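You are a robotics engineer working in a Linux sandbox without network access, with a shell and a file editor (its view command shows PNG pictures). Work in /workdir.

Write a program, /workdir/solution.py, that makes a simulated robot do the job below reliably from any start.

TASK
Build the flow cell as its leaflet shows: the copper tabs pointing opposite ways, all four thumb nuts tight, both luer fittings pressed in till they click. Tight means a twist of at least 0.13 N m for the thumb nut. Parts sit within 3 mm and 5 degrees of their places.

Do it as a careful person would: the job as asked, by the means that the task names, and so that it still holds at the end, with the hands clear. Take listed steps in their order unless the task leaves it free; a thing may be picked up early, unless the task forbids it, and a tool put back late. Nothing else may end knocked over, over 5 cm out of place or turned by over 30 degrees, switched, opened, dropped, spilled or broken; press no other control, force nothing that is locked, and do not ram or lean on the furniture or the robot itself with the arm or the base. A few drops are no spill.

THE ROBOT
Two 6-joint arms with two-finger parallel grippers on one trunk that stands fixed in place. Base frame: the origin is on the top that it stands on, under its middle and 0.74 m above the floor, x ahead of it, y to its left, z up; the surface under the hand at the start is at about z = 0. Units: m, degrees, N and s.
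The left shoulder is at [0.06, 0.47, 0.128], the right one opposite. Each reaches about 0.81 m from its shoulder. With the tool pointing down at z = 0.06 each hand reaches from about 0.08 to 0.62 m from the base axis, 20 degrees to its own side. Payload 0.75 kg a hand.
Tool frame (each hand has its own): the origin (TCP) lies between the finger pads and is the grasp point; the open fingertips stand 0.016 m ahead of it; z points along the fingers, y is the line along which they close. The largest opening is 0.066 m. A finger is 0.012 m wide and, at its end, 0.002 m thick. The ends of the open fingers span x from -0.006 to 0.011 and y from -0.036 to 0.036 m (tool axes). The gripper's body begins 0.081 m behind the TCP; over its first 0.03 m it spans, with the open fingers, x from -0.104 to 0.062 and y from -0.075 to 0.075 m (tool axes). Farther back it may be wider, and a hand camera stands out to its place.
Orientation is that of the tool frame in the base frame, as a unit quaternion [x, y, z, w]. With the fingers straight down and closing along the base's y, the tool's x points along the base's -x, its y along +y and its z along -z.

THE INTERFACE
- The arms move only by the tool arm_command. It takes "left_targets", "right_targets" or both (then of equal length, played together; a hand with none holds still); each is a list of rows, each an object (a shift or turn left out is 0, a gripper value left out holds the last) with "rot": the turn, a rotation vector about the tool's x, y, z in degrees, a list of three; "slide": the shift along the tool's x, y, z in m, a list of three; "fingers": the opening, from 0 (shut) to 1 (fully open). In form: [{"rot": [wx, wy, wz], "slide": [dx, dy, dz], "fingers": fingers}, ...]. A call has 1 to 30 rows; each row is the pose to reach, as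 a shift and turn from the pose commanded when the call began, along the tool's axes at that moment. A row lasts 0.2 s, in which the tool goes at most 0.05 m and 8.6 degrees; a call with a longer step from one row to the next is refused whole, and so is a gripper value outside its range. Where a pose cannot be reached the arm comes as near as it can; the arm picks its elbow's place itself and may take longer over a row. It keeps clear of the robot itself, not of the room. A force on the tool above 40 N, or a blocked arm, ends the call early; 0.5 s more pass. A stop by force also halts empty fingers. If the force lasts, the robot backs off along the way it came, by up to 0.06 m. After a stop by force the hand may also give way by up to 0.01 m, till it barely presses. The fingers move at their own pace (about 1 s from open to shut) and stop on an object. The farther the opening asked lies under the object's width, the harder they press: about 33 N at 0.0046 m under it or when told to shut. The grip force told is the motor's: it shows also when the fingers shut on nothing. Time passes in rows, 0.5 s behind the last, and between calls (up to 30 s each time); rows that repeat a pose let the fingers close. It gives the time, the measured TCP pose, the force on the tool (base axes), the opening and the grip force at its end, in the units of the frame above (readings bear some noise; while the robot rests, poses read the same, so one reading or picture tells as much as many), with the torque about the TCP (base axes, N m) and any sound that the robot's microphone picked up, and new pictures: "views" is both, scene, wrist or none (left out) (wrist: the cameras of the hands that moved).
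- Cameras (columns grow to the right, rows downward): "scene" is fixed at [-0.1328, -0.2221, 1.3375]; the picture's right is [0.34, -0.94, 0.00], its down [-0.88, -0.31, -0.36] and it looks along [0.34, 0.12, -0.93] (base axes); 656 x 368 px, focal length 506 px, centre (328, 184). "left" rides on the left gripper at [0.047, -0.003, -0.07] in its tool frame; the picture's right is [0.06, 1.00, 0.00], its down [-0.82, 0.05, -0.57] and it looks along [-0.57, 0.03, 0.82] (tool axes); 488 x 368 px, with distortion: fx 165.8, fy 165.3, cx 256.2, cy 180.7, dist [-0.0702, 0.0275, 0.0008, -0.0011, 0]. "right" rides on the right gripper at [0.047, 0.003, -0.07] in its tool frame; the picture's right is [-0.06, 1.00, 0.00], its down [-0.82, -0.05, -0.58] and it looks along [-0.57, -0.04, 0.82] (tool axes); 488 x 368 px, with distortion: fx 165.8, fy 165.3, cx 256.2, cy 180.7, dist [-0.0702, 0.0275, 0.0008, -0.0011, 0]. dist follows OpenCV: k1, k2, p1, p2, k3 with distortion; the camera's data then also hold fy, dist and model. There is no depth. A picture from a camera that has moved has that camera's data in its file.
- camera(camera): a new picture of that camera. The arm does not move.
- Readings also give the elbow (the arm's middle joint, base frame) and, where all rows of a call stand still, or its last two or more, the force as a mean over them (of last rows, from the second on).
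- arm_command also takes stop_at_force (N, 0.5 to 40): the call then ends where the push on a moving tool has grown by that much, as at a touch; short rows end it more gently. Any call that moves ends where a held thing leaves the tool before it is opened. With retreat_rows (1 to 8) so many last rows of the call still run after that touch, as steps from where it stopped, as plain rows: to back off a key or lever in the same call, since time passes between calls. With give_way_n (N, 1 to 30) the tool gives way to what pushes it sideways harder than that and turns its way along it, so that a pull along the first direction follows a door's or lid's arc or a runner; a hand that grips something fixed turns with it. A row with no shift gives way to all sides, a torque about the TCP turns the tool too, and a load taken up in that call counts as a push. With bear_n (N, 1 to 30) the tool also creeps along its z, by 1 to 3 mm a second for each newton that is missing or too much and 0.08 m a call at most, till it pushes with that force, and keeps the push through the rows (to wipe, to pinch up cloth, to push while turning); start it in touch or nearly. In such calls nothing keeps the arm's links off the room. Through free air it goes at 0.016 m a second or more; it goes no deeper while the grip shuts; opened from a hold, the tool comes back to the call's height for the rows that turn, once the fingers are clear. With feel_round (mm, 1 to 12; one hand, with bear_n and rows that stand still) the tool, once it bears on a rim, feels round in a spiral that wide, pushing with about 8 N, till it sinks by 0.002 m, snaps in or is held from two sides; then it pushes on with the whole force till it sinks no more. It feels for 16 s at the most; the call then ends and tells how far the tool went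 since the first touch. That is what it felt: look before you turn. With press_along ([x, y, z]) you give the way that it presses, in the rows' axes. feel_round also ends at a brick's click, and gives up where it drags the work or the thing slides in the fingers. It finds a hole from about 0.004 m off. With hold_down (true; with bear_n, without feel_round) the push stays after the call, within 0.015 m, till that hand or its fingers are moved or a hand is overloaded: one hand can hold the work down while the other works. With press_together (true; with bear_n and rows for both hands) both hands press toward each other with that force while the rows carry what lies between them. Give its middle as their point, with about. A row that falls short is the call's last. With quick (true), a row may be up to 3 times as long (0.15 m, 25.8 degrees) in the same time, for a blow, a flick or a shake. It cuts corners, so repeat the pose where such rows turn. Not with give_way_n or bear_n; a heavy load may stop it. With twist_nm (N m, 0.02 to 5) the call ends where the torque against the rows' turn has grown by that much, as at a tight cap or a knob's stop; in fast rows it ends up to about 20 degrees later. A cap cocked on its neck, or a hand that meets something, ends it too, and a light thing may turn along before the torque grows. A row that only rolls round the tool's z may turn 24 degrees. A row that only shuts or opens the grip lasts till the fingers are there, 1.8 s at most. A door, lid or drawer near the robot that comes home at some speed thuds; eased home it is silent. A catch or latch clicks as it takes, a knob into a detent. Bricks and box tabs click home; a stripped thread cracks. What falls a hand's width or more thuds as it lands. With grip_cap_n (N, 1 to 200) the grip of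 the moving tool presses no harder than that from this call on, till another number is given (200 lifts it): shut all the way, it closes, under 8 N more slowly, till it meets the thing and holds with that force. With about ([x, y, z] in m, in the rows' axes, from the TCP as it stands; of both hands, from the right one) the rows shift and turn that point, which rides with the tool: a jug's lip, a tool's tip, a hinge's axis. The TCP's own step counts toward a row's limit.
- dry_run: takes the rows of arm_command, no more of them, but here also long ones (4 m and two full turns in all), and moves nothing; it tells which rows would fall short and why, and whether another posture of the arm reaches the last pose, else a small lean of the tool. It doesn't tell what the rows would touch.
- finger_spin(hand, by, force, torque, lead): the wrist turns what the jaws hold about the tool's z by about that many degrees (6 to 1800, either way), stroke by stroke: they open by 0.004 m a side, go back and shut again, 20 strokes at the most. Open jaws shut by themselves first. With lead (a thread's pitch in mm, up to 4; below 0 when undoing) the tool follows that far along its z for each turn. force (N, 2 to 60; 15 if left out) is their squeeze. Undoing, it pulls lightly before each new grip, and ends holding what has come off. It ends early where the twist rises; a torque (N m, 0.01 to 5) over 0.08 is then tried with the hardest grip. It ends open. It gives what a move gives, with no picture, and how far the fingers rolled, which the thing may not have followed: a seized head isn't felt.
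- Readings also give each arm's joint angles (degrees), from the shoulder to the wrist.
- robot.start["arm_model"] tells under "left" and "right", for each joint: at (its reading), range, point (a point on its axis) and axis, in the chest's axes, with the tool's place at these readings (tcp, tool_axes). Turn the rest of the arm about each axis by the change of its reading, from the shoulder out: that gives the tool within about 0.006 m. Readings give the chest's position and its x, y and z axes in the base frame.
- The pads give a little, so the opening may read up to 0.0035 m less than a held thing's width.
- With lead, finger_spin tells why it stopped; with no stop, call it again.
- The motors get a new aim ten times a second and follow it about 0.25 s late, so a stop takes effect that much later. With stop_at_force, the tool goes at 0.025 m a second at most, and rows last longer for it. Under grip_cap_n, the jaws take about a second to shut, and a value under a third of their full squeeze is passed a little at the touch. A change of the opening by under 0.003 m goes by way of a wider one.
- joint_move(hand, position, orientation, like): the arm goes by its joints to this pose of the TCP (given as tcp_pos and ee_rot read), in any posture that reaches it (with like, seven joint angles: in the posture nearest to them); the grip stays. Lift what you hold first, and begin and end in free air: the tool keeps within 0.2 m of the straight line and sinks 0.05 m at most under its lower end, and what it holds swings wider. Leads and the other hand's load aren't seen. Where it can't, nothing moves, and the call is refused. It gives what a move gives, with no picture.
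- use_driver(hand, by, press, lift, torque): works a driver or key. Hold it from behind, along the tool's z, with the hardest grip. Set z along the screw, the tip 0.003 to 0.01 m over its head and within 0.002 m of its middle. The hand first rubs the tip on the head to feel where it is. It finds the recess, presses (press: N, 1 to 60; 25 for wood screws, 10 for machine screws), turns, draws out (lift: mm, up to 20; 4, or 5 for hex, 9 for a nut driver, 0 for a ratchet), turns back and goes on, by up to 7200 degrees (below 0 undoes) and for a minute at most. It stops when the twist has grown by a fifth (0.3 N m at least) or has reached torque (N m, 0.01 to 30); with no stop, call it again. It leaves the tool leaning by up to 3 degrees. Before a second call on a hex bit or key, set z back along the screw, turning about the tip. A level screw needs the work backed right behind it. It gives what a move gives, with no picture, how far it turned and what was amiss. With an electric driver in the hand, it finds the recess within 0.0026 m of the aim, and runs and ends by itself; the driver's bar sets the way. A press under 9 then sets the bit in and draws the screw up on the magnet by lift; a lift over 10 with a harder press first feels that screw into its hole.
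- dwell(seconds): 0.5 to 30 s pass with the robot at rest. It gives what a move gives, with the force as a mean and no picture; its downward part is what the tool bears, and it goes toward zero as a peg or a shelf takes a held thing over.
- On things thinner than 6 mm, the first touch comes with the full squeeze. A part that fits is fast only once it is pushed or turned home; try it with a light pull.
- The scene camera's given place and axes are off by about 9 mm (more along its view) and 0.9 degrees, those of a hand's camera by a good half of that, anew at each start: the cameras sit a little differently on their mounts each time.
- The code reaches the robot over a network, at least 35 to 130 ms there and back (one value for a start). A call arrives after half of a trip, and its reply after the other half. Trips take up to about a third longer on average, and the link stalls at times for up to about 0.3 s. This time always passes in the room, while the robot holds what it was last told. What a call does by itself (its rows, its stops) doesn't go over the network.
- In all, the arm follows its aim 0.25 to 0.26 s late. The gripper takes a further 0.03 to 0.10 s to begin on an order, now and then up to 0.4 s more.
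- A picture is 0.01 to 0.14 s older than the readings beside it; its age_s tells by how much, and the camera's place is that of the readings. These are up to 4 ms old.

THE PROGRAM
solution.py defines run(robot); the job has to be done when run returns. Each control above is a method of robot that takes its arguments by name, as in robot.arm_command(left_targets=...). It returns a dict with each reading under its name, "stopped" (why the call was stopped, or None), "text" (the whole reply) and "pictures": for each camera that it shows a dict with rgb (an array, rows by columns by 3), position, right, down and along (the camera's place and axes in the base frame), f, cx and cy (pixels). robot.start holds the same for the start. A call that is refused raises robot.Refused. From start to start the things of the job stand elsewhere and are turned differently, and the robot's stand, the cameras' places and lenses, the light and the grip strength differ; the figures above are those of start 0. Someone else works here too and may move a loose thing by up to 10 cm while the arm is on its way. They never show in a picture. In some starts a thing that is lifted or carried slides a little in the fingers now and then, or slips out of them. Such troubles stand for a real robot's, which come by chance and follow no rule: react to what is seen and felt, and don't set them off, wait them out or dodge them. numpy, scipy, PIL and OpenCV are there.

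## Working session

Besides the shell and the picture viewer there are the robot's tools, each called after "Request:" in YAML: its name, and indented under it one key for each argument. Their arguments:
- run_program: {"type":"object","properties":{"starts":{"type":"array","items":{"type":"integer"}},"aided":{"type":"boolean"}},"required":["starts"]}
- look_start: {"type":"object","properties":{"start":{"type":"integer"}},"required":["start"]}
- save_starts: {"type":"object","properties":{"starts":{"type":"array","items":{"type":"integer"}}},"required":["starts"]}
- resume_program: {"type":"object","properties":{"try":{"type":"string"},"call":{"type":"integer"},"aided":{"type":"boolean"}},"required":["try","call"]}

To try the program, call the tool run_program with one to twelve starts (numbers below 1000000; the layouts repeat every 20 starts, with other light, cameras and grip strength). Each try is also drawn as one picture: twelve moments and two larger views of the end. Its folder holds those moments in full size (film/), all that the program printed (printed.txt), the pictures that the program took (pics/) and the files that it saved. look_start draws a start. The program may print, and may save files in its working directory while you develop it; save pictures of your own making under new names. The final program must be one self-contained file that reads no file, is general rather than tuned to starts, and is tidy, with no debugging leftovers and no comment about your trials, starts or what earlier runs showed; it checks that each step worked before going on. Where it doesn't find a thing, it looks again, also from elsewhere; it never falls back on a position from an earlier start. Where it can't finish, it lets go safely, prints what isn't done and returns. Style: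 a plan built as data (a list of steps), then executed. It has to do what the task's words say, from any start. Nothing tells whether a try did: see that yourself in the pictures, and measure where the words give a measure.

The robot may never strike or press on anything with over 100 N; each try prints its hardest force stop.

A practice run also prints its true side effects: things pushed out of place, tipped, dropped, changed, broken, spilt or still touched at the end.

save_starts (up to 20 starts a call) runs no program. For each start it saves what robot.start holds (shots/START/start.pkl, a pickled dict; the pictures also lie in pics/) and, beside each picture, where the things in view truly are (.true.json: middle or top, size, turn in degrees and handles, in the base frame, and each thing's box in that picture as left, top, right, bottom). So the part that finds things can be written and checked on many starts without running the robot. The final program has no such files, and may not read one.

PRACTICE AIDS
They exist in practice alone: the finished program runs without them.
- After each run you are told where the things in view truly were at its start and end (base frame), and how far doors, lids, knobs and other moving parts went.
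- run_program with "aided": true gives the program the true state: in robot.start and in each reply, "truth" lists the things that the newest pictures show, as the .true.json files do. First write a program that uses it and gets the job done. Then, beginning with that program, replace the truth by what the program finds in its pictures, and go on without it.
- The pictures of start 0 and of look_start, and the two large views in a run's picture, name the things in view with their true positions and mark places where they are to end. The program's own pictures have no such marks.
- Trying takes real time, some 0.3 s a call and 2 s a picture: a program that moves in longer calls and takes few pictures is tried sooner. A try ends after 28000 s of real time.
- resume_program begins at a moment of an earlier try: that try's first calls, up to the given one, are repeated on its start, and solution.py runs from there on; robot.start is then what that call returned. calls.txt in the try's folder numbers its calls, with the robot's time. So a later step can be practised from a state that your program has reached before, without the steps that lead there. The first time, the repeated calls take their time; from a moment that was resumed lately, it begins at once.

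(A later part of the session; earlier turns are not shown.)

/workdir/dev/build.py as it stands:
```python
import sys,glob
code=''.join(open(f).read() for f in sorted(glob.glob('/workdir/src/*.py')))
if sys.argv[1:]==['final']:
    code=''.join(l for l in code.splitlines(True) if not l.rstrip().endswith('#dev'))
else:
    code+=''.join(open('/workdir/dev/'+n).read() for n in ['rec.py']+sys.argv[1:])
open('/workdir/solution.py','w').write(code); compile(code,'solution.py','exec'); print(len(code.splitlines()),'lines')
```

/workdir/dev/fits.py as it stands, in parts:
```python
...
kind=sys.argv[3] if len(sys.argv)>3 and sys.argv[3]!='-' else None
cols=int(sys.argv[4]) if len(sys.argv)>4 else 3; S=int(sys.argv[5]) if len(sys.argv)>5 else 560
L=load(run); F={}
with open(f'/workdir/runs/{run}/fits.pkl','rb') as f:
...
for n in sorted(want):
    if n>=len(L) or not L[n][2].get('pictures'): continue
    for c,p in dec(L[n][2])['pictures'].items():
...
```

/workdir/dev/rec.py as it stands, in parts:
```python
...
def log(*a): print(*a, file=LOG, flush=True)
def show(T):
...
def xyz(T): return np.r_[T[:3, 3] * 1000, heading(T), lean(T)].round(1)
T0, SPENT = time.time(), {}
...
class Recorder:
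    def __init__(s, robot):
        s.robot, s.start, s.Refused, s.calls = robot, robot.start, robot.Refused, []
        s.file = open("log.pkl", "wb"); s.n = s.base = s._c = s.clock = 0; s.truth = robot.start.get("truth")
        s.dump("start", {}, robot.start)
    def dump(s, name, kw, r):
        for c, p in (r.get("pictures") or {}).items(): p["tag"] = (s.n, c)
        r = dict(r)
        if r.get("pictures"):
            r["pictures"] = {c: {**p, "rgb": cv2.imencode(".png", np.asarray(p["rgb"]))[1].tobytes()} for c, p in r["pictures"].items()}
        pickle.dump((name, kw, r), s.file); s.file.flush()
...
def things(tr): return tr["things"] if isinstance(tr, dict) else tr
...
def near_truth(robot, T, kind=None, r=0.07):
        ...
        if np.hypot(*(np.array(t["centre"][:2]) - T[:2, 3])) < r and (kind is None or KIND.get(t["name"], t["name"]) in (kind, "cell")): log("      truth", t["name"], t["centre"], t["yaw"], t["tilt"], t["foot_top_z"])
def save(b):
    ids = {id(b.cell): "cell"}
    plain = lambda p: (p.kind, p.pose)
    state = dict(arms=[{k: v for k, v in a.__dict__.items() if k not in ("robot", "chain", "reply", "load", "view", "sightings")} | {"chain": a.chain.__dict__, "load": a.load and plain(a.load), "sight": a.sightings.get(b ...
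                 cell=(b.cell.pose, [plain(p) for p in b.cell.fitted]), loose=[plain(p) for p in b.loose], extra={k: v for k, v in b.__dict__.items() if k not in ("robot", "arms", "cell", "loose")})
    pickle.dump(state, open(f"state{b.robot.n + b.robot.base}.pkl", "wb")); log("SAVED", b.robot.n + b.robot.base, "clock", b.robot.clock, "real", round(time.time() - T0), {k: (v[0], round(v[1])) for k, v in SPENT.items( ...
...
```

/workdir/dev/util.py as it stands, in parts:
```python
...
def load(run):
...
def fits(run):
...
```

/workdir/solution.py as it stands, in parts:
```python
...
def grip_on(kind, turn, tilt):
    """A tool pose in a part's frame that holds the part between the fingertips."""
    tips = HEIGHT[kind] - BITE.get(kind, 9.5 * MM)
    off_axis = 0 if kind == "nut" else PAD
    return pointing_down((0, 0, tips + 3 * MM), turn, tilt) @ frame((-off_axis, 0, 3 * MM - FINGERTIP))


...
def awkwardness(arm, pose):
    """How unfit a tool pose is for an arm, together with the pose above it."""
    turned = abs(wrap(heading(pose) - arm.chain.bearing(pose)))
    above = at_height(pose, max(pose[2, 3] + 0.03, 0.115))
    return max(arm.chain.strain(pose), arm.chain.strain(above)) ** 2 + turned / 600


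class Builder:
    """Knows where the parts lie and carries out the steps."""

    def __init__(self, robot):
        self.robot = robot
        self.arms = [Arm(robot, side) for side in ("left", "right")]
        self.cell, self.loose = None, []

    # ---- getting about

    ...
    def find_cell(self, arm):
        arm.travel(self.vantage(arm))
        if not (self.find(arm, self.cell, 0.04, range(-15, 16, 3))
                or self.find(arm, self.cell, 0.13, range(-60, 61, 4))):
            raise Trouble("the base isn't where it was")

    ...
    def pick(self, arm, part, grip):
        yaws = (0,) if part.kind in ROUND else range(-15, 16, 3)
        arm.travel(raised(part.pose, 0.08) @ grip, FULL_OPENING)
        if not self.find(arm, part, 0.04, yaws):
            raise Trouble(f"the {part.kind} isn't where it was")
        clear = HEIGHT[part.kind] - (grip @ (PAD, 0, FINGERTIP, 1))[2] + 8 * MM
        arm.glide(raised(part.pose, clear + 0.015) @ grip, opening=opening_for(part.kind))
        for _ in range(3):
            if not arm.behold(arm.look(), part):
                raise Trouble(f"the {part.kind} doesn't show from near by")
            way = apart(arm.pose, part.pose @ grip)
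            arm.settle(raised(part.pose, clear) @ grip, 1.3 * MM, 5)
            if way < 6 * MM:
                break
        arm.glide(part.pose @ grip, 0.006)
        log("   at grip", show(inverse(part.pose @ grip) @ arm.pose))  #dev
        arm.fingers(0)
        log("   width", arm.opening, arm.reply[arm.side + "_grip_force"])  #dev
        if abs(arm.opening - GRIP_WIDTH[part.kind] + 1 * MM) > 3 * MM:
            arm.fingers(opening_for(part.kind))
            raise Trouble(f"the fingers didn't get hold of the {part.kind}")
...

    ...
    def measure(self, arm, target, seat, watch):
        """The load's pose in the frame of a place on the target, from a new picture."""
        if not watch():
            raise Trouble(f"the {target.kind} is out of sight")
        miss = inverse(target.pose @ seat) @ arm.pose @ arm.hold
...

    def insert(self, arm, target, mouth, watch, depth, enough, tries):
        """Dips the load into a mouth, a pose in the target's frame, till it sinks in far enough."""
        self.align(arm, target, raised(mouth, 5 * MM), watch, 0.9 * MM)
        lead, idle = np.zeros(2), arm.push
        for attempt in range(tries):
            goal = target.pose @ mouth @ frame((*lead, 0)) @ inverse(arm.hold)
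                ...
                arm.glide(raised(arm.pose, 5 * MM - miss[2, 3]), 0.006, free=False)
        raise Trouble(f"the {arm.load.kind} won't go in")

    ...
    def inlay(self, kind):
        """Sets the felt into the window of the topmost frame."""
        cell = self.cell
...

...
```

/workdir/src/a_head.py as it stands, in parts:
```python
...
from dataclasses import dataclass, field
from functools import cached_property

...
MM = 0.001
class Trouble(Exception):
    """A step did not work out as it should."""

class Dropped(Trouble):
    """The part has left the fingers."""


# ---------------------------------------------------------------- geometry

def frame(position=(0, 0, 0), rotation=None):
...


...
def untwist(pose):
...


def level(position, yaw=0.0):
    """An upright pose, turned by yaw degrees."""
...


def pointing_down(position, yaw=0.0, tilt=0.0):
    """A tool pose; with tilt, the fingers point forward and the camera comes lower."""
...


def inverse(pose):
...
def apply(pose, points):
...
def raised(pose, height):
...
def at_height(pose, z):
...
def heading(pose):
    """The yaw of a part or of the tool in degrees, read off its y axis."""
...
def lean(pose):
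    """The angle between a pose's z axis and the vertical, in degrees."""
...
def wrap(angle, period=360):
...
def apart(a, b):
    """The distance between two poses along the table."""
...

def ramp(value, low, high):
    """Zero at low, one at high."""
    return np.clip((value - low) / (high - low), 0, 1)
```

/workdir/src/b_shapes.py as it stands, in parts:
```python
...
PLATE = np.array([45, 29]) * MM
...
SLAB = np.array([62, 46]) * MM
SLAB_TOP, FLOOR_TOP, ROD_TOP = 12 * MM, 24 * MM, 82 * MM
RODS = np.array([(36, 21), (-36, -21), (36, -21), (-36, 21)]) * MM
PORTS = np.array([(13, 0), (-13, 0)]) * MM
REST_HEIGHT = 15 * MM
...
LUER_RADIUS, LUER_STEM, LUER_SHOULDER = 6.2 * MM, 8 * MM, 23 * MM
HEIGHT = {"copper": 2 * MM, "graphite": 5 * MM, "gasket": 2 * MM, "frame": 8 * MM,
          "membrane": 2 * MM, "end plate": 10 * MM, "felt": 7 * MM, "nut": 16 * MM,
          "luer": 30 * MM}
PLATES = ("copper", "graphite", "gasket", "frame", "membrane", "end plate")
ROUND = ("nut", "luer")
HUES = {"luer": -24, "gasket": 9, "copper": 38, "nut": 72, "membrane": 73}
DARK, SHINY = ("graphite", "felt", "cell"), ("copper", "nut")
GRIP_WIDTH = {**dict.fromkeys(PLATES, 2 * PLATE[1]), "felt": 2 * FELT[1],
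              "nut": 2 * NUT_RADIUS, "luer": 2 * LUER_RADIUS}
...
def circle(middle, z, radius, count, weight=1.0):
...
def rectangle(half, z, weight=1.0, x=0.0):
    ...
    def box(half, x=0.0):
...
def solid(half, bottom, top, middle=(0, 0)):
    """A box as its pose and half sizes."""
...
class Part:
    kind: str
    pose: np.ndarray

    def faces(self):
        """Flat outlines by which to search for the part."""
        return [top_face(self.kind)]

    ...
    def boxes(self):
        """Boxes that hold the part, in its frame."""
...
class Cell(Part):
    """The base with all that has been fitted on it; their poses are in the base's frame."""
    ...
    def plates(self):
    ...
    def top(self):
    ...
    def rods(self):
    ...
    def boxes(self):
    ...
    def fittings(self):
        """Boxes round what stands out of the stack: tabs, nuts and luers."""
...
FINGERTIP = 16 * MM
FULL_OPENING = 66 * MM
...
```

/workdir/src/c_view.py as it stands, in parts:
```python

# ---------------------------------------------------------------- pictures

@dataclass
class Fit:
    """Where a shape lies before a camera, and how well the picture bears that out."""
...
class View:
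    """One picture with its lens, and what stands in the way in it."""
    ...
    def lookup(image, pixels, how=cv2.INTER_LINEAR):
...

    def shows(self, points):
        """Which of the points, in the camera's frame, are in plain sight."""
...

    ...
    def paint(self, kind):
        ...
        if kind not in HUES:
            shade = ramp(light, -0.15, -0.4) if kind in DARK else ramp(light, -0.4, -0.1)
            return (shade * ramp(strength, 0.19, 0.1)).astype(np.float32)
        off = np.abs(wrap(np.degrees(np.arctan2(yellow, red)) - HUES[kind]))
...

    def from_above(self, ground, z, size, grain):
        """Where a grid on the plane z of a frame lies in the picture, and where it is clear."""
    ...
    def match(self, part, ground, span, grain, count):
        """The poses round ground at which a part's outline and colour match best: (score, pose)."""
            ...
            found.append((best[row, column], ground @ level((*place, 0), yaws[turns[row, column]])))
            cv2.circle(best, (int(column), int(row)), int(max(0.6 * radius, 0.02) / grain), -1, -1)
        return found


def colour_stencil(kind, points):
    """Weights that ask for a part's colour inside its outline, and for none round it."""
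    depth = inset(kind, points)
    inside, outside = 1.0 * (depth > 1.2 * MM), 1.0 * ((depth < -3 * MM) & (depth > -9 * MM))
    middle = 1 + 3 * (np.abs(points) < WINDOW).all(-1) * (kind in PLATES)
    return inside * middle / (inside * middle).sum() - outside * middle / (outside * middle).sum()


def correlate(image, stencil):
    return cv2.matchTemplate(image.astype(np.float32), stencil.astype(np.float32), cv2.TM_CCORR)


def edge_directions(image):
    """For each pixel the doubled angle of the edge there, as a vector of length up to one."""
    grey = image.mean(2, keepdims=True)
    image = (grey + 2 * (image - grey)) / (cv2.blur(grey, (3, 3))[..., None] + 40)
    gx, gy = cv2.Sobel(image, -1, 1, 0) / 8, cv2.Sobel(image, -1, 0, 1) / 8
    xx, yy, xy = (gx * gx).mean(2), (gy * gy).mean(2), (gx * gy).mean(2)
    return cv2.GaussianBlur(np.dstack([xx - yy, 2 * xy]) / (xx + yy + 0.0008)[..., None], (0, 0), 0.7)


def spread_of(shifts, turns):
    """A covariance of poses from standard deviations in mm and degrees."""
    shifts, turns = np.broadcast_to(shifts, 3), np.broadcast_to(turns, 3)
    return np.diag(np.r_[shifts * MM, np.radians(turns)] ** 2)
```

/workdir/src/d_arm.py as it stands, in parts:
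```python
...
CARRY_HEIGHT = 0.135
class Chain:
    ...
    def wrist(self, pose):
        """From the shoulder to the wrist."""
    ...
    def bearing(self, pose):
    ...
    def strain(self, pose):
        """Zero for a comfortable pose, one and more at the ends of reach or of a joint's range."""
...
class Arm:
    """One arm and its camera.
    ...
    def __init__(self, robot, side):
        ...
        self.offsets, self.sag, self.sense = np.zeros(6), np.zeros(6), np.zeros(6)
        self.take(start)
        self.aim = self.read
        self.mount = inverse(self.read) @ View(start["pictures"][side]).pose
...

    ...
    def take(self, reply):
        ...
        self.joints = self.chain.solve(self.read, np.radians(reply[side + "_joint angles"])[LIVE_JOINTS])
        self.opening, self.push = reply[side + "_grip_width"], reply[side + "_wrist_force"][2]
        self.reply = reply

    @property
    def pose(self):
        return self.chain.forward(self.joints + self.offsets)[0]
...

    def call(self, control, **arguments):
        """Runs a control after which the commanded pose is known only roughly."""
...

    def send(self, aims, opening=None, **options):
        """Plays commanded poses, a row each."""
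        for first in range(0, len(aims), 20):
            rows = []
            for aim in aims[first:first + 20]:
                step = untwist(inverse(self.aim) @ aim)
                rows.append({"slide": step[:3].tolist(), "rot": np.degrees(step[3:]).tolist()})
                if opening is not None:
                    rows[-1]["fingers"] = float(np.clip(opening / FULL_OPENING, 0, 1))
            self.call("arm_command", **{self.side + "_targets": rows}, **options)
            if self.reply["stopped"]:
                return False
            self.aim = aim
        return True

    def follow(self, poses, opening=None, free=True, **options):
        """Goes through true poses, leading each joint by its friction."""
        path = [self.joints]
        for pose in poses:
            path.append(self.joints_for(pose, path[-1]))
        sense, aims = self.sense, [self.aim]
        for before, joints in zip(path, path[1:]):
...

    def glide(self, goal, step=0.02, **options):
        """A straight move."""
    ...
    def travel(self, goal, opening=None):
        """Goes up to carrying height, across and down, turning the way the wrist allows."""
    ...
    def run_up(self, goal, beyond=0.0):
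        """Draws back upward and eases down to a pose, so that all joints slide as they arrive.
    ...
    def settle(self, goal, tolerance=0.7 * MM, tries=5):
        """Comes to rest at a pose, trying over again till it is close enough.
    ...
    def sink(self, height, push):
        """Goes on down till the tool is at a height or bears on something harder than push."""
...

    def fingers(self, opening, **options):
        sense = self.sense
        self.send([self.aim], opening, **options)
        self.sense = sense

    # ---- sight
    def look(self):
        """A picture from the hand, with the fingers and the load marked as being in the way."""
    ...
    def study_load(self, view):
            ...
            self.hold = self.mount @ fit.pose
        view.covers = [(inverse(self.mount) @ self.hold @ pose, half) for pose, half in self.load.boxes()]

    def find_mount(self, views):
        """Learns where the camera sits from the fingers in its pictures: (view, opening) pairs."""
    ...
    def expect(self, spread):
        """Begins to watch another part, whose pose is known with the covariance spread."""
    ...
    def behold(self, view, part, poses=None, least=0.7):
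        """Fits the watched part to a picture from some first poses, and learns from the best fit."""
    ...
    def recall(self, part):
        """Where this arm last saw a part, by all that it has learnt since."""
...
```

```bash
cd /workdir; cp -r src tmp/src_v1; python3 - <<'E'
def sub(f,a,b):
    s=open(f).read(); assert s.count(a)==1,(f,a,s.count(a)); open(f,'w').write(s.replace(a,b))
sub('src/a_head.py','''

class Dropped(Trouble):
    """The part has left the fingers."""
''','''

class Dropped(Trouble):
    """The part has left the fingers."""
''')
sub('src/a_head.py','''1e-12)



def ramp''','''1e-12)


def ramp''')
sub('src/a_head.py','''    return np.clip((value - low) / (high - low), 0, 1)
''','''    return np.clip((value - low) / (high - low), 0, 1)

''')
sub('src/b_shapes.py','''DARK, SHINY = ("graphite", "felt", "cell"), ("copper", "nut")
''','''DARKNESS = {"graphite": -0.4, "felt": -0.4, "cell": -0.75}
SHINY = ("copper", "nut")
''')
sub('src/c_view.py','''            shade = ramp(light, -0.15, -0.4) if kind in DARK else ramp(light, -0.4, -0.1)
''','''            dark = DARKNESS.get(kind)
            shade = ramp(light, dark + 0.25, dark) if dark else ramp(light, -0.4, -0.1)
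''')
sub('src/c_view.py','''    def shows(self, points):''','''    def cover(self, pose, boxes, margin=0.0):
        """Marks boxes, given in the frame of a pose, as hiding what is in and behind them."""
        self.covers += [(inverse(self.pose) @ pose @ middle, half + margin) for middle, half in boxes]

    def shows(self, points):''')
sub('src/c_view.py','''            cv2.circle(best, (int(column), int(row)), int(max(0.6 * radius, 0.02) / grain), -1, -1)
        return found
''','''            cv2.circle(best, (int(column), int(row)), int(max(0.6 * radius, 0.02) / grain), -1, -1)
        return found

    def clutter(self, pose):
        """How unlike bare table the ground round a place is: near one in the leaflet's drawings."""
        pixels, clear = self.from_above(pose, 0.016, (24, 24), 1.7 * MM)
        radius = np.hypot(*np.mgrid[-24:25, -24:25]) * 1.7 * MM
        ring = (radius > 0.019) & (radius < 0.04) & (clear > 0)
        if not ring.any():
            return 1.0
        edges = np.linalg.norm(edge_directions(self.lookup(self.image, pixels)), axis=2)
        return ramp(np.median(edges[ring]), 0.02, 0.35)

    def recognise(self, kind, middle, span, grain):
        """The parts of a kind round a place, best first. Flat ones must outmatch all other kinds."""
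        found = []
        for rival in [kind] if kind in ROUND else [*PLATES, "felt"]:
            ground = level((*middle, 0 if rival in ROUND else REST_HEIGHT))
            fine = grain * (1 if rival in PLATES else 0.55)
            found += [Part(rival, pose, score - (0.3 * self.clutter(pose) if rival in ROUND else 0))
                      for score, pose in self.match(Part(rival, ground), ground, span, fine, 6)
                      if score > LEAST_SCORE]
        kept = []
        for part in sorted(found, key=lambda part: -part.score - 0.15 * (part.kind in PLATES)):
            if kind in ROUND or all(apart(part.pose, other.pose) > 0.045 for other in kept):
                kept.append(part)
        return [part for part in kept if part.kind == kind and part.score > LEAST_SCORE]
''')
sub('src/c_view.py','''@dataclass
class Fit:''','''LEAST_SCORE = 0.45


@dataclass
class Fit:''')
sub('src/b_shapes.py','''    kind: str
    pose: np.ndarray

    def faces(self):
        """Flat''','''    kind: str
    pose: np.ndarray
    score: float = 1.0

    def faces(self):
        """Flat''')
s=open('src/b_shapes.py').read()
s+='''

def hand_points():
    """Points on the hand's body and round its camera, in the tool frame."""
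    body = np.meshgrid(np.linspace(-104, 62, 9), np.linspace(-75, 75, 9), (-81, -140))
    camera = np.meshgrid((27, 47, 67), (-20, 0, 20), (-55,))
    return np.vstack([np.reshape(grid, (3, -1)).T for grid in (body, camera)]) * MM


def gap(points, pose, half):
    """How far the nearest of some points is from a box."""
    return np.linalg.norm(np.maximum(np.abs(apply(inverse(pose), points)) - half, 0), axis=1).min()

'''
open('src/b_shapes.py','w').write(s)

f='src/d_arm.py'
s=open(f).read()
a=s.index('    def call(self, control'); b=s.index('    def follow(self')
s=s[:a]+'''    def send(self, aims, opening=None, **options):
        """Plays commanded poses, a row each; tells whether they ran to their end."""
        self.sense = np.zeros(6)
        for first in range(0, len(aims), 20):
            rows = []
            for aim in aims[first:first + 20]:
                step = untwist(inverse(self.aim) @ aim)
                rows.append({"slide": step[:3].tolist(), "rot": np.degrees(step[3:]).tolist()})
                if opening is not None:
                    rows[-1]["fingers"] = float(np.clip(opening / FULL_OPENING, 0, 1))
            self.take(self.robot.arm_command(**{self.side + "_targets": rows}, **options))
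            self.aim = self.read if self.reply["stopped"] else aim
            if self.load and self.opening < GRIP_WIDTH[self.load.kind] - 6 * MM:
                part, self.load = self.load, None
                part.pose = self.pose @ self.hold
                raise Dropped(f"the {part.kind} slipped out of the fingers")
            if self.reply["stopped"]:
                return False
        return True

'''+s[b:]
open(f,'w').write(s)
sub(f,'''        self.opening, self.push = reply[side + "_grip_width"], reply[side + "_wrist_force"][2]
        self.reply = reply
''','''        self.opening, self.push = reply[side + "_grip_width"], reply[side + "_wrist_force"][2]
        self.torque = -np.dot(reply[side + "_torque"], turn[:, 2])
        self.sounds += reply.get("heard") or ""
        self.reply = reply
''')
sub(f,'''        self.take(start)
''','''        self.sounds = ""
        self.take(start)
''')
sub(f,'''    def fingers(self, opening, **options):
        sense = self.sense
        self.send([self.aim], opening, **options)
        self.sense = sense
''','''    def fingers(self, opening):
        sense = self.sense
        self.send([self.aim], opening)
        self.sense = sense

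    @property
    def rolled(self):
        """The last joint's angle in degrees, counted round the tool's z."""
        return np.degrees(self.joints[5]) * np.sign(self.chain.axes[5] @ self.chain.tool[:3, 2])

    def roll(self, by, rest=0, **options):
        """Turns the tool round its z, and then stands still for some rows."""
        count = int(abs(by) / 23) + 1
        aims = [self.aim @ level((0, 0, 0), by * (i + 1) / count) for i in range(count)]
        return self.send(aims + aims[-1:] * rest, **options)
''')
sub(f,'''        view.covers = [(inverse(self.mount) @ self.hold @ pose, half) for pose, half in self.load.boxes()]
''','''        view.cover(self.pose @ self.hold, self.load.boxes())
''')
E
cat > src/f_skills.py <<'E'

# ---------------------------------------------------------------- skills

PAD = 3.5 * MM
BITE = {"felt": 3.5 * MM, "nut": 10 * MM, "luer": 18 * MM, "frame": 9 * MM, "end plate": 10 * MM}
LOOSELY, RESTING = spread_of((10, 10, 0.7), (0.3, 0.3, 5)), spread_of((2, 2, 0.7), (0.3, 0.3, 1.5))
STACKED = spread_of((1, 1, 0.5), (0.3, 0.3, 1))
TRUNK = [solid((0.05, 0.05), 0, 0.06), solid((0.035, 0.035), 0, 0.3)]
WORK_AREA = (0.31, -0.1), (0.33, 0.62)
LOOKOUTS = ((0.27, 40), (0.25, 80), (0.42, 55), (0.42, 15), (0.25, -5))
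SNUG, TIGHT, TIGHT_ENOUGH = 0.1, 0.18, 0.15
STROKE = 270


def grip_on(kind, turn, tilt):
    """A tool pose in a part's frame that holds the part between the fingertips."""
    tips = HEIGHT[kind] - BITE.get(kind, 9.5 * MM)
    off_axis = 0 if kind == "nut" else PAD
    return pointing_down((0, 0, tips + 3 * MM), turn, tilt) @ frame((-off_axis, 0, 3 * MM - FINGERTIP))


def opening_for(kind):
    return min(GRIP_WIDTH[kind] + 12 * MM, FULL_OPENING)


def awkwardness(arm, pose):
    """How unfit a tool pose is for an arm, together with the pose above it."""
    turned = abs(wrap(heading(pose) - arm.chain.bearing(pose)))
    above = at_height(pose, max(pose[2, 3] + 0.03, 0.115))
    return max(arm.chain.strain(pose), arm.chain.strain(above)) ** 2 + turned / 600


@dataclass
class Choice:
    """Which arm takes which part, by which grip, to which seat in the cell's frame."""
    cost: float
    arm: Arm
    part: Part
    grip: np.ndarray
    seat: np.ndarray


class Builder:
    """Knows where the parts lie and carries out the steps."""

    def __init__(self, robot):
        self.robot = robot
        self.arms = [Arm(robot, side) for side in ("right", "left")]
        self.cell = self.choice = None
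        self.loose, self.missed, self.nuts = [], [], {}

    # ---- getting about

    def outlook(self, arm, radius, inward):
        """A pose high over the table, so far from the shoulder and so many degrees inward."""
        yaw = -inward * np.sign(arm.chain.shoulder[1])
        return level((*arm.chain.shoulder[:2], 0.25), yaw) @ pointing_down((radius, 0, 0))

    def park(self, arm):
        goal = self.outlook(arm, 0.25, 10)
        if apart(arm.pose, goal) > 0.03 or arm.pose[2, 3] < 0.2:
            arm.travel(goal)

    def take_turn(self, arm):
        for other in self.arms:
            if other is not arm:
                self.park(other)

    # ---- searching

    def surveys(self):
        """Pictures of the table from one place after another, each with the area that it shows."""
        self.take_turn(None)
        yield View(self.robot.camera(camera="scene")["pictures"]["scene"]), *WORK_AREA
        for arm in self.arms:
            self.take_turn(arm)
            for radius, inward in LOOKOUTS:
                arm.travel(self.outlook(arm, radius, inward), FULL_OPENING)
                yield arm.look(), self.outlook(arm, radius + 0.08, inward)[:2, 3], 0.22

    def search(self, kind):
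        """The loose parts of a kind. If none is known, it looks till it sees one."""
        surveys = self.surveys()
        while not any(part.kind == kind for part in self.loose):
            view, middle, span = next(surveys, (None,) * 3)
            if view is None:
                self.missed = []
                raise Trouble(f"no {kind} is to be seen")
            view.cover(self.cell.pose, self.cell.boxes(), 0.01)
            for part in view.recognise(kind, middle, span, 3 * MM):
                part.score -= 0.2 * sum(other.kind == kind and apart(part.pose, other.pose) < 0.04
                                        for other in self.missed)
                log("   candidate", kind, round(part.score, 2), xyz(part.pose))  #dev
                if part.score > LEAST_SCORE + 0.05:
                    self.loose.append(part)
        return [part for part in self.loose if part.kind == kind]

    def spot(self, arm, part):
        """Looks for a loose part where it is thought to be and round about."""
        view = arm.look()
        view.cover(self.cell.pose, self.cell.boxes())
        arm.expect(LOOSELY)
        found = view.recognise(part.kind, part.pose[:2, 3], 0.15, 2.5 * MM)
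        found.sort(key=lambda other: 2 * apart(other.pose, part.pose) - other.score)
        log("   spot", part.kind, xyz(part.pose), [(round(p.score, 2), xyz(p.pose)[[0, 1, 3]]) for p in found])  #dev
        return any(arm.behold(view, part, [other.pose]) for other in found)

    def vantages(self, arm):
        """Tool poses near the cell, first those from which it shows best past fingers and load."""
        cell, options, view = self.cell, [], arm.look()
        rim = apply(cell.pose, rectangle(SLAB + 10 * MM, SLAB_TOP)[:, :3])
        near = apart(arm.pose, cell.pose) < 0.05
        yaw = heading(arm.pose) if near else arm.chain.bearing(pointing_down(cell.pose[:3, 3]))
        for turn in (0, 45, -45, 90, -90):
            for x in (-0.12, -0.06, -0.03, 0, 0.03, 0.06):
                for y in (0, 0.07, -0.07, 0.13, -0.13):
                    pose = level(cell.pose[:3, 3], yaw + turn) @ pointing_down((x, y, 0.16))
                    shown = view.shows(apply(inverse(pose @ arm.mount), rim)[None]).mean()
                    options.append((np.hypot(x, y) + abs(turn) / 900 - shown, pose))
        taken = []
        for _, pose in sorted(options, key=lambda option: option[0]):
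            if all(apart(pose, other) > 0.1 for other in taken):
                if arm.chain.strain(pose) < 0.9 and not self.crowding(pose):
                    taken.append(pose)
                    yield pose

    def find_cell(self, arm):
        """Measures the cell's place, from up to three sides; tells whether it was there."""
        cell = self.cell
        for pose in islice(self.vantages(arm), 3):
            arm.travel(pose)
            view = arm.look()
            arm.expect(LOOSELY)
            poses = [pose for _, pose in view.match(cell, level((*cell.pose[:2, 3], 0)), 0.16, 2 * MM, 3)]
            turned = [wrap(heading(pose) - heading(cell.pose), 180) for pose in poses]
            if arm.behold(view, cell, [level(pose[:3, 3], heading(cell.pose) + turn)
                                       for pose, turn in zip(poses, turned)], 0.6):
                return True
        return False

    def come_over(self, arm, tool):
        """Brings the tool to a pose in the cell's frame, high over it, with the cell in sight."""
        cell = self.cell
        if cell in arm.sightings:
            cell.pose = arm.recall(cell)
            arm.expect(RESTING)
            arm.travel(cell.pose @ tool)
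            if arm.behold(arm.look(), cell):
                return
        if not self.find_cell(arm):
            raise Trouble("the base isn't where it was")
        arm.travel(cell.pose @ tool)
        self.watch(arm, cell)

    def watch(self, arm, target):
        """Measures the cell, or the topmost plate past the rods and what is on them."""
        view = arm.look()
        if target is not self.cell:
            view.cover(self.cell.pose, self.cell.rods() + self.cell.fittings())
        if not arm.behold(view, target, least=0.6):
            raise Trouble(f"the {target.kind} is out of sight")

    def top_plate(self, arm):
        """Turns the arm's attention from the cell to its topmost plate."""
        plate = self.cell.plates()[-1]
        arm.expect(STACKED)
        return Part(plate.kind, self.cell.pose @ plate.pose)

    # ---- choosing

    def crowding(self, tool):
        """Zero if the hand's body is well clear of the trunk and the cell, one if it touches."""
        points = apply(tool, hand_points())
        tower, half = solid(PLATE, 0, ROD_TOP + 0.01)
        return ramp(min(gap(points, *box) for box in [*TRUNK, (self.cell.pose @ tower, half)]), 0.02, 0)

    def choose(self, part, place, ways, yaws):
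        """The best way to bring a part to a place on the cell.

        The tool may arrive turned by any of the ways, and the part by any of the yaws.
        """
        options = []
        turns = range(0, 360, 30 if part.kind in ROUND else 180)
        for tilt in (0, 10, 20, 28, 35):
            grips = {turn: grip_on(part.kind, turn, tilt) for turn in turns}
            crowded = {turn: 2 * self.crowding(part.pose @ grips[turn]) for turn in turns}
            for arm in self.arms:
                taking = {turn: awkwardness(arm, part.pose @ grips[turn]) + crowded[turn] for turn in turns}
                giving = {way: awkwardness(arm, self.cell.pose @ level(place, way) @ grips[0]) for way in ways}
                options += [Choice(taking[turn] + giving[way] + tilt / 50 - 4 * part.score,
                                   arm, part, grips[turn], level(place, way - turn))
                            for turn in turns for way in ways if not yaws or (way - turn) % 360 in yaws]
        return min(options, key=lambda option: option.cost)

    # ---- handling

    def fetch(self, kind, place, ways=(0, 180), yaws=()):
        """Brings a part over its place on the cell, and returns the arm and the part's seat."""
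        if not any(arm.load for arm in self.arms):
            self.choice = self.approach(kind, place, ways, yaws)
            self.pick(self.choice.arm, self.choice.part, self.choice.grip)
        arm, seat = self.choice.arm, self.choice.seat
        self.come_over(arm, at_height(seat, ROD_TOP + 0.025) @ inverse(arm.hold))
        return arm, seat

    def approach(self, kind, place, ways, yaws):
        """Goes over a part of a kind with the arm that suits it, and returns how to take it."""
        spotted = None
        for _ in range(8):
            choice = min((self.choose(part, place, ways, yaws) for part in self.search(kind)),
                         key=lambda choice: choice.cost)
            arm, part = choice.arm, choice.part
            log("CHOICE", kind, arm.side, round(choice.cost + 4 * part.score, 2), "tilt", round(180 - lean(choice.grip)), xyz(part.pose), "call", self.robot.n)  #dev
            if spotted == (arm, part):
                return choice
            self.take_turn(arm)
            for back in (0.02, 0.09):
                tool = at_height(part.pose @ choice.grip, CARRY_HEIGHT + 0.005)
                arm.travel(level(tool[:3, 3], heading(tool)) @ frame((-back, 0, 0))
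                           @ pointing_down((0, 0, 0), 0, 180 - lean(tool)), FULL_OPENING)
                if self.spot(arm, part):
                    spotted, part.score = (arm, part), 1.5
                    break
            else:
                self.loose.remove(part)
                self.missed.append(part)
        raise Trouble(f"no {kind} stays in sight")

    def pick(self, arm, part, grip):
        clear = HEIGHT[part.kind] - (grip @ (PAD, 0, FINGERTIP, 1))[2] + 8 * MM
        above = raised(part.pose, clear + 0.02) @ grip
        if abs(wrap(heading(above) - heading(arm.pose))) > 20 or apart(above, arm.pose) > 0.05:
            arm.travel(at_height(above, CARRY_HEIGHT))
        arm.glide(above, opening=opening_for(part.kind))
        for _ in range(3):
            if not arm.behold(arm.look(), part):
                raise Trouble(f"the {part.kind} doesn't show from near by")
            way = apart(arm.pose, part.pose @ grip)
            arm.settle(raised(part.pose, clear) @ grip, 1.3 * MM, 5)
            if way < 6 * MM:
                break
        arm.glide(part.pose @ grip, 0.006)
        log("   at grip", show(inverse(part.pose @ grip) @ arm.pose))  #dev
        self.close_on(arm, part.kind)
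        arm.load, arm.hold = part, inverse(arm.pose) @ part.pose
        arm.hold[1, 3] = 0
        self.loose.remove(part)
        self.origin = part.pose

    def close_on(self, arm, kind):
        arm.fingers(0)
        log("   width", arm.opening, arm.reply[arm.side + "_grip_force"])  #dev
        if abs(arm.opening - GRIP_WIDTH[kind] + 1 * MM) > 3 * MM:
            arm.fingers(opening_for(kind))
            raise Trouble(f"the fingers didn't get hold of the {kind}")

    def measure(self, arm, target, place):
        """The load's pose in the frame of a place on the target, from a new picture."""
        self.watch(arm, target)
        miss = inverse(target.pose @ place) @ arm.pose @ arm.hold
        log("   miss", show(miss), arm.reply[arm.side + "_wrist_force"])  #dev
        return miss

    def align(self, arm, target, place, tolerance):
        """Holds the load at a place on the target, as the camera sees the two."""
        for _ in range(4):
            arm.settle(target.pose @ place @ inverse(arm.hold), tolerance, 4)
            miss = self.measure(arm, target, place)
            if np.hypot(*miss[:2, 3]) < tolerance + 0.3 * MM and lean(miss) < 2:
                if abs(heading(miss)) < 1 or arm.load.kind in ROUND:
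                    return

    def insert(self, arm, target, mouth, depth, enough, tries):
        """Dips the load into a mouth, a pose in the target's frame, till it sinks in far enough.

        Each dip makes up for where the earlier ones came down, and after some it feels round.
        """
        self.align(arm, target, raised(mouth, 5 * MM), 0.9 * MM)
        lead, idle = np.zeros(2), arm.push
        for attempt in range(tries):
            radius = 0.5 * MM * np.sqrt(max(attempt - 2, 0))
            around = radius * np.array([np.cos(2.4 * attempt), np.sin(2.4 * attempt)])
            goal = target.pose @ mouth @ frame((*(lead + around), 0)) @ inverse(arm.hold)
            arm.run_up(raised(goal, 1 * MM), depth + 1 * MM)
            arm.sink(goal[2, 3] - depth, idle + 5)
            log("   dip", attempt, lead * 1000, around * 1000)  #dev
            miss = self.measure(arm, target, mouth)
            if miss[2, 3] < -enough and lean(miss) < 4:
                return
            lead -= 0.4 * (miss[:2, 3] - around)
            if miss[2, 3] < -2 * MM:
                arm.glide(raised(arm.pose, 5 * MM - miss[2, 3]), 0.006, free=False)
        raise Trouble(f"the {arm.load.kind} won't go in")

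    def let_go(self, arm, seat):
        part, arm.load = arm.load, None
        arm.fingers(opening_for(part.kind))
        self.cell.fitted.append(Part(part.kind, seat))
        arm.glide(at_height(arm.pose, CARRY_HEIGHT), 0.015)
        self.check(arm, self.cell.fitted[-1])  #dev

    def check(self, arm, part):  #dev
        view = arm.look(); arm.expect(RESTING); arm.behold(view, self.cell, least=0.6)  #dev
        others = Cell("cell", self.cell.pose, fitted=[p for p in self.cell.fitted if p is not part or p.kind in PLATES])  #dev
        view.cover(self.cell.pose, others.rods() * (part.kind != "nut") + others.fittings() * (part.kind != "copper"))  #dev
        pose = self.cell.pose @ (at_height(part.pose, 0.074) if part.kind == "nut" else part.pose)  #dev
        fit = view.fit(inverse(view.pose) @ pose, part.edges, spread_of((1.5, 1.5, 3), (4, 4, 2)))  #dev
        log("   CHECK", part.kind, round(fit.support, 2), round(fit.shown), show(inverse(pose) @ view.pose @ fit.pose))  #dev
        near_truth(self.robot, self.cell.pose, part.kind)  #dev

    def put_back(self):
        """Sets a load down where it was taken from."""
        for arm in self.arms:
            if arm.load:
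                part, goal = arm.load, self.origin @ inverse(arm.hold)
                arm.travel(raised(goal, 0.02))
                arm.settle(raised(goal, 5 * MM), 1.5 * MM, 3)
                arm.glide(goal, 0.003)
                arm.load, part.pose = None, self.origin
                arm.fingers(opening_for(part.kind))
                self.loose.append(part)

    def straddle(self, rod):
        """Brings open, upright fingers round the nut on a rod, with the wrist rolled back."""
        cell = self.cell
        grip = level((*RODS[rod], cell.top())) @ grip_on("nut", 0, 0)

        def tool(arm, rolled):
            place = (cell.pose @ grip)[:3, 3]
            return pointing_down(place, arm.chain.bearing(pointing_down(place)) - rolled)

        arm = min(self.arms, key=lambda arm: arm.chain.strain(tool(arm, 0))
                  + 0.3 * (apart(arm.pose, cell.pose) > 0.1))
        self.take_turn(arm)
        if arm.opening < opening_for("nut") - 2 * MM:
            arm.fingers(opening_for("nut"))
        self.come_over(arm, inverse(cell.pose) @ at_height(tool(arm, -STROKE / 2), CARRY_HEIGHT))
        for _ in range(2):
            arm.settle(at_height(tool(arm, -STROKE / 2), ROD_TOP + 0.014 + FINGERTIP), 1.3 * MM, 4)
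            self.watch(arm, cell)
            if apart(arm.pose, cell.pose @ grip) < 1.6 * MM:
                break
        arm.glide(tool(arm, -STROKE / 2), 0.005)
        log("   straddle", arm.side, rod, round(arm.rolled), (inverse(cell.pose @ grip) @ arm.pose)[:3, 3] * 1000, round(lean(arm.pose), 1))  #dev
        return arm

    def leave_nut(self, arm):
        arm.fingers(opening_for("nut"))
        arm.glide(at_height(arm.pose, CARRY_HEIGHT), 0.015)

    # ---- steps

    def calibrate(self, side):
        """Parks an arm and finds out how its camera sits."""
        arm = next(arm for arm in self.arms if arm.side == side)
        self.park(arm)
        views = []
        for opening in (FULL_OPENING, 0.03):
            arm.fingers(opening)
            views.append((View(self.robot.camera(camera=side)["pictures"][side]), arm.opening))
        if not arm.find_mount(views):
            arm.travel(self.outlook(arm, 0.3, 30))
            raise Trouble(f"the {side} camera doesn't show its fingers")
        log("mount", show(arm.mount))  #dev

    def locate(self, kind):
        """Finds the base."""
        for view, middle, span in self.surveys():
            cell = Cell(kind, level((*middle, 0)))
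            for score, cell.pose in view.match(cell, cell.pose, span, 3 * MM, 2):
                log("   candidate", kind, round(score, 2), xyz(cell.pose))  #dev
                self.cell = cell
                arm = min(self.arms, key=lambda arm: np.linalg.norm(arm.chain.wrist(pointing_down(cell.pose[:3, 3]))))
                self.take_turn(arm)
                if score > LEAST_SCORE - 0.05 and self.find_cell(arm):
                    return
        raise Trouble("the base isn't to be seen")

    def stack(self, kind):
        """Threads a plate onto the four rods; a second copper plate with its tab the other way."""
        cell = self.cell
        yaws = [round(heading(plate.pose) + 180) % 360 for plate in cell.plates() if plate.kind == kind == "copper"]
        arm, seat = self.fetch(kind, (0, 0, cell.top()), yaws=yaws)
        self.insert(arm, cell, at_height(seat, ROD_TOP), 9 * MM, 5.5 * MM, 8)
        tips = apply(inverse(arm.hold), [(PAD + x, 0, FINGERTIP) for x in (-5 * MM, 5 * MM)])[:, 2].min()
        arm.glide(cell.pose @ raised(seat, max(-tips, 0) + 1 * MM) @ inverse(arm.hold), 0.007, free=False)
        log("   down", show(inverse(cell.pose @ seat) @ arm.pose @ arm.hold), arm.reply[arm.side + "_wrist_force"])  #dev
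        self.let_go(arm, seat)

    def inlay(self, kind):
        """Sets the felt into the window of the topmost frame."""
        plate = self.cell.plates()[-1]
        arm, seat = self.fetch(kind, plate.pose[:3, 3])
        window, mouth = self.top_plate(arm), raised(inverse(plate.pose) @ seat, HEIGHT[plate.kind])
        arm.glide(window.pose @ raised(mouth, 0.02) @ inverse(arm.hold))
        self.watch(arm, window)
        self.insert(arm, window, mouth, 5 * MM, 2 * MM, 14)
        self.let_go(arm, seat)

    def screw_on(self, rod):
        """Sets a nut on a rod and runs it down till it is snug."""
        cell = self.cell
        if rod not in self.nuts:
            arm, seat = self.fetch("nut", (*RODS[rod], cell.top()), range(0, 360, 30))
            self.insert(arm, cell, at_height(seat, ROD_TOP), 7 * MM, 4 * MM, 10)
            self.let_go(arm, seat)
            self.nuts[rod] = cell.fitted[-1]
        arm = self.straddle(rod)
        for stroke in range(14):
            self.close_on(arm, "nut")
            place = arm.pose
            done = arm.roll(STROKE / 2 - arm.rolled, twist_nm=SNUG)
            log("   stroke", stroke, round(arm.rolled), "T", round(arm.torque, 2), "w", arm.opening, (arm.pose[:3, 3] - place[:3, 3]) * 1000, (inverse(cell.pose) @ arm.pose)[:3, 3] * 1000)  #dev
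            if not done:
                self.leave_nut(arm)
                self.check(arm, self.nuts[rod])  #dev
                return
            arm.fingers(opening_for("nut"))
            arm.roll(-STROKE / 2 - arm.rolled)
        self.leave_nut(arm)
        raise Trouble("the nut turns without coming down")

    def tighten(self, rod):
        """Turns a nut on in small steps till its torque, less the wrist's friction, is reached."""
        arm, idle = self.straddle(rod), []
        for _ in range(4):
            arm.roll(8, 5)
            idle.append(arm.torque)
        self.close_on(arm, "nut")
        place, torques = arm.pose, []
        for _ in range(30):
            arm.roll(8, 5)
            torques.append(arm.torque - np.mean(idle))
            if len(torques) > 2 and np.mean(torques[-3:]) > TIGHT or apart(arm.pose, place) > 1.5 * MM:
                break
        log("   tighten", rod, np.array(idle) * 100, np.array(torques) * 100, apart(arm.pose, place), arm.opening)  #dev
        self.leave_nut(arm)
        self.check(arm, self.nuts[rod])  #dev
        if len(torques) < 3 or np.convolve(torques, np.ones(3) / 3, "valid").max() < TIGHT_ENOUGH:
            raise Trouble("the fingers slipped on the nut before it was tight")

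    def press_in(self, port):
        """Pushes a luer fitting into a port of the end plate till it clicks."""
        plate = self.cell.plates()[-1]
        arm, seat = self.fetch("luer", (*PORTS[port], self.cell.top()))
        lid, mouth = self.top_plate(arm), inverse(plate.pose) @ seat
        arm.glide(lid.pose @ raised(mouth, 0.015) @ inverse(arm.hold))
        self.watch(arm, lid)
        arm.sounds, idle = "", arm.push
        self.insert(arm, lid, mouth, 5 * MM, 2.5 * MM, 12)
        for _ in range(14):
            if "snap" in arm.sounds or arm.push > idle + 22:
                break
            arm.send([raised(arm.aim, -depth * MM) for depth in (1, 2, 2)])
            log("   press", show(inverse(lid.pose @ mouth) @ arm.pose @ arm.hold), arm.push, arm.sounds)  #dev
        if "snap" not in arm.sounds:
            raise Trouble("the luer didn't click")
        self.let_go(arm, raised(seat, -LUER_STEM))
E
cat > src/g_plan.py <<'E'


# ---------------------------------------------------------------- the plan

PLAN = [
    ("calibrate", "right"),
    ("calibrate", "left"),
    ("locate", "cell"),
    ("stack", "copper"),
    ("stack", "graphite"),
    ("stack", "gasket"),
    ("stack", "frame"),
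    ("stack", "membrane"),
    ("stack", "frame"),
    ("inlay", "felt"),
    ("stack", "gasket"),
    ("stack", "graphite"),
    ("stack", "copper"),
    ("stack", "end plate"),
    *[("screw_on", rod) for rod in range(len(RODS))],
    *[("tighten", rod) for rod in range(len(RODS))],
    *[("press_in", port) for port in range(len(PORTS))],
]
ATTEMPTS = 6


def carry_out(builder, action, what):
    """Does one step, trying again when it goes wrong; tells whether it got done."""
    for attempt in range(ATTEMPTS):
        try:
            if attempt % 3 == 2:
                builder.put_back()
            log("STEP", action, what, "attempt", attempt, "call", builder.robot.n)  #dev
            getattr(builder, action)(what)
            save(builder)  #dev
            return True
        except (Trouble, builder.robot.Refused) as trouble:
            print(f"{action} {what}: {trouble}")
            log("TROUBLE", action, what, trouble); trouble_hook(builder, trouble)  #dev
    return False


def run(robot):
    robot = Recorder(robot)  #dev
    builder = Builder(robot)
    steps = list(PLAN)
    builder, steps = resume_hook(builder, steps)  #dev
    while steps and carry_out(builder, *steps[0]):
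        builder.done = len(PLAN) - len(steps) + 1  #dev
        steps.pop(0)
    try:
        builder.put_back()
    except Dropped as trouble:
        print(trouble)
    builder.take_turn(None)
    print("Not done: " + ", ".join(f"{action} {what}" for action, what in steps) if steps
          else "The flow cell is built.")
    end_hook(builder)  #dev
E
sed -i 's/^from functools import cached_property/from functools import cached_property\nfrom itertools import islice/' src/a_head.py
python3 - <<'E'
s=open('/workdir/dev/rec.py').read()
s=s[:s.index('def save(b):')]
s+='''import copyreg, io
class _P(pickle.Pickler):
    def persistent_id(s, o):
        return "robot" if isinstance(o, Recorder) else "view" if isinstance(o, View) else None
    def reducer_override(s, o):
        if isinstance(o, type) and o.__name__ in ("Part", "Cell", "Arm", "Chain", "Builder", "Choice"): return (str, ("CLS" + o.__name__,))
        return NotImplemented
def _enc(o, memo):
    if isinstance(o, (Recorder, View)): return ("@", None, type(o).__name__, None)
    if type(o).__name__ in ("Part", "Cell", "Arm", "Chain", "Builder", "Choice"):
        if id(o) in memo: return ("@", id(o), None, None)
        memo.add(id(o)); return ("@", id(o), type(o).__name__, _enc({k: v for k, v in o.__dict__.items() if k != "reply"}, memo))
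    if isinstance(o, dict): return ("@d", [(_enc(k, memo), _enc(v, memo)) for k, v in o.items()])
    if isinstance(o, (list, tuple)): return ("@l" if isinstance(o, list) else "@t", [_enc(x, memo) for x in o])
    return o
def _dec(o, memo, robot):
    if not isinstance(o, tuple): return o
    if o[0] == "@d": return dict((_dec(k, memo, robot), _dec(v, memo, robot)) for k, v in o[1])
    if o[0] in ("@l", "@t"): return (list if o[0] == "@l" else tuple)(_dec(x, memo, robot) for x in o[1])
    if o[1] is None: return robot if o[2] == "Recorder" else None
    if o[2] is None: return memo[o[1]]
    c = globals()[o[2]]; x = memo[o[1]] = c.__new__(c); x.__dict__.update(_dec(o[3], memo, robot)); return x
del _P
def save(b, trouble=False):
    n = b.robot.n
    pickle.dump((_enc(b, set()), getattr(b, "done", 0) + (not trouble)), open(f"state{n}.pkl", "wb"))
    log("SAVED", n, "clock", b.robot.clock, "real", round(time.time() - T0), "cpu", round(time.process_time()), {k: (v[0], round(v[1])) for k, v in SPENT.items()})
def restore(robot, run, call):
    e, done = pickle.load(open(f"/workdir/runs/{run}/state{call}.pkl", "rb")); robot.n = call
    b = _dec(e, {}, robot); b.done = done
    for a in b.arms: a.reply = {"stopped": None, a.side + "_wrist_force": [0, 0, 0]}
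    return b
RESUME = None
def resume_hook(b, steps):
    if not RESUME: return b, steps
    b = restore(b.robot, *RESUME[:2]); return b, steps[b.done:][:RESUME[2] if len(RESUME) > 2 else 99]
def all_truth(b):
    for t in things(b.robot.truth or []): log("      truth", t["name"], t["centre"], t["yaw"], t["tilt"], t["foot_top_z"])
def trouble_hook(b, trouble):
    save(b, True)
    if b.robot.truth:
        for a in b.arms:
            if a.pose[2, 3] < 0.2: b.robot.camera(camera=a.side); near_truth(b.robot, a.pose, None, 0.2)
def end_hook(b):
    if b.robot.truth: b.robot.camera(camera="scene"); all_truth(b)
'''
s=s.replace('def __init__(s, robot):\n        s.robot, s.start','def __init__(s, robot):\n        s.robot, s.start')
a=s.index('import copyreg'); b=s.index('def _enc'); s=s[:a]+s[b:]; s=s.replace('del _P\n','')
s=s.replace('''        r = dict(r)
        if r.get("pictures"):''','''        r = dict(r, n=s.n)
        if r.get("pictures"):''')
open('/workdir/dev/rec.py','w').write(s)
s=open('/workdir/dev/build.py').read()
s=s.replace("    code+=''.join(open('/workdir/dev/'+n).read() for n in ['rec.py']+sys.argv[1:])","    code+=''.join(open('/workdir/dev/'+n).read() if n.endswith('.py') else n+'\\n' for n in ['rec.py']+sys.argv[1:])")
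open('/workdir/dev/build.py','w').write(s)
s=open('/workdir/dev/fits.py').read()
s=s.replace("L=load(run); F={}","L={e[2].get('n',i):e for i,e in enumerate(load(run))}; F={}").replace("if n>=len(L) or","if n not in L or")
open('/workdir/dev/fits.py','w').write(s)
E
python3 dev/build.py; python3 -m pyflakes solution.py 2>&1 | head
```

```text
1596 lines
python3.13: No module named pyflakes
```

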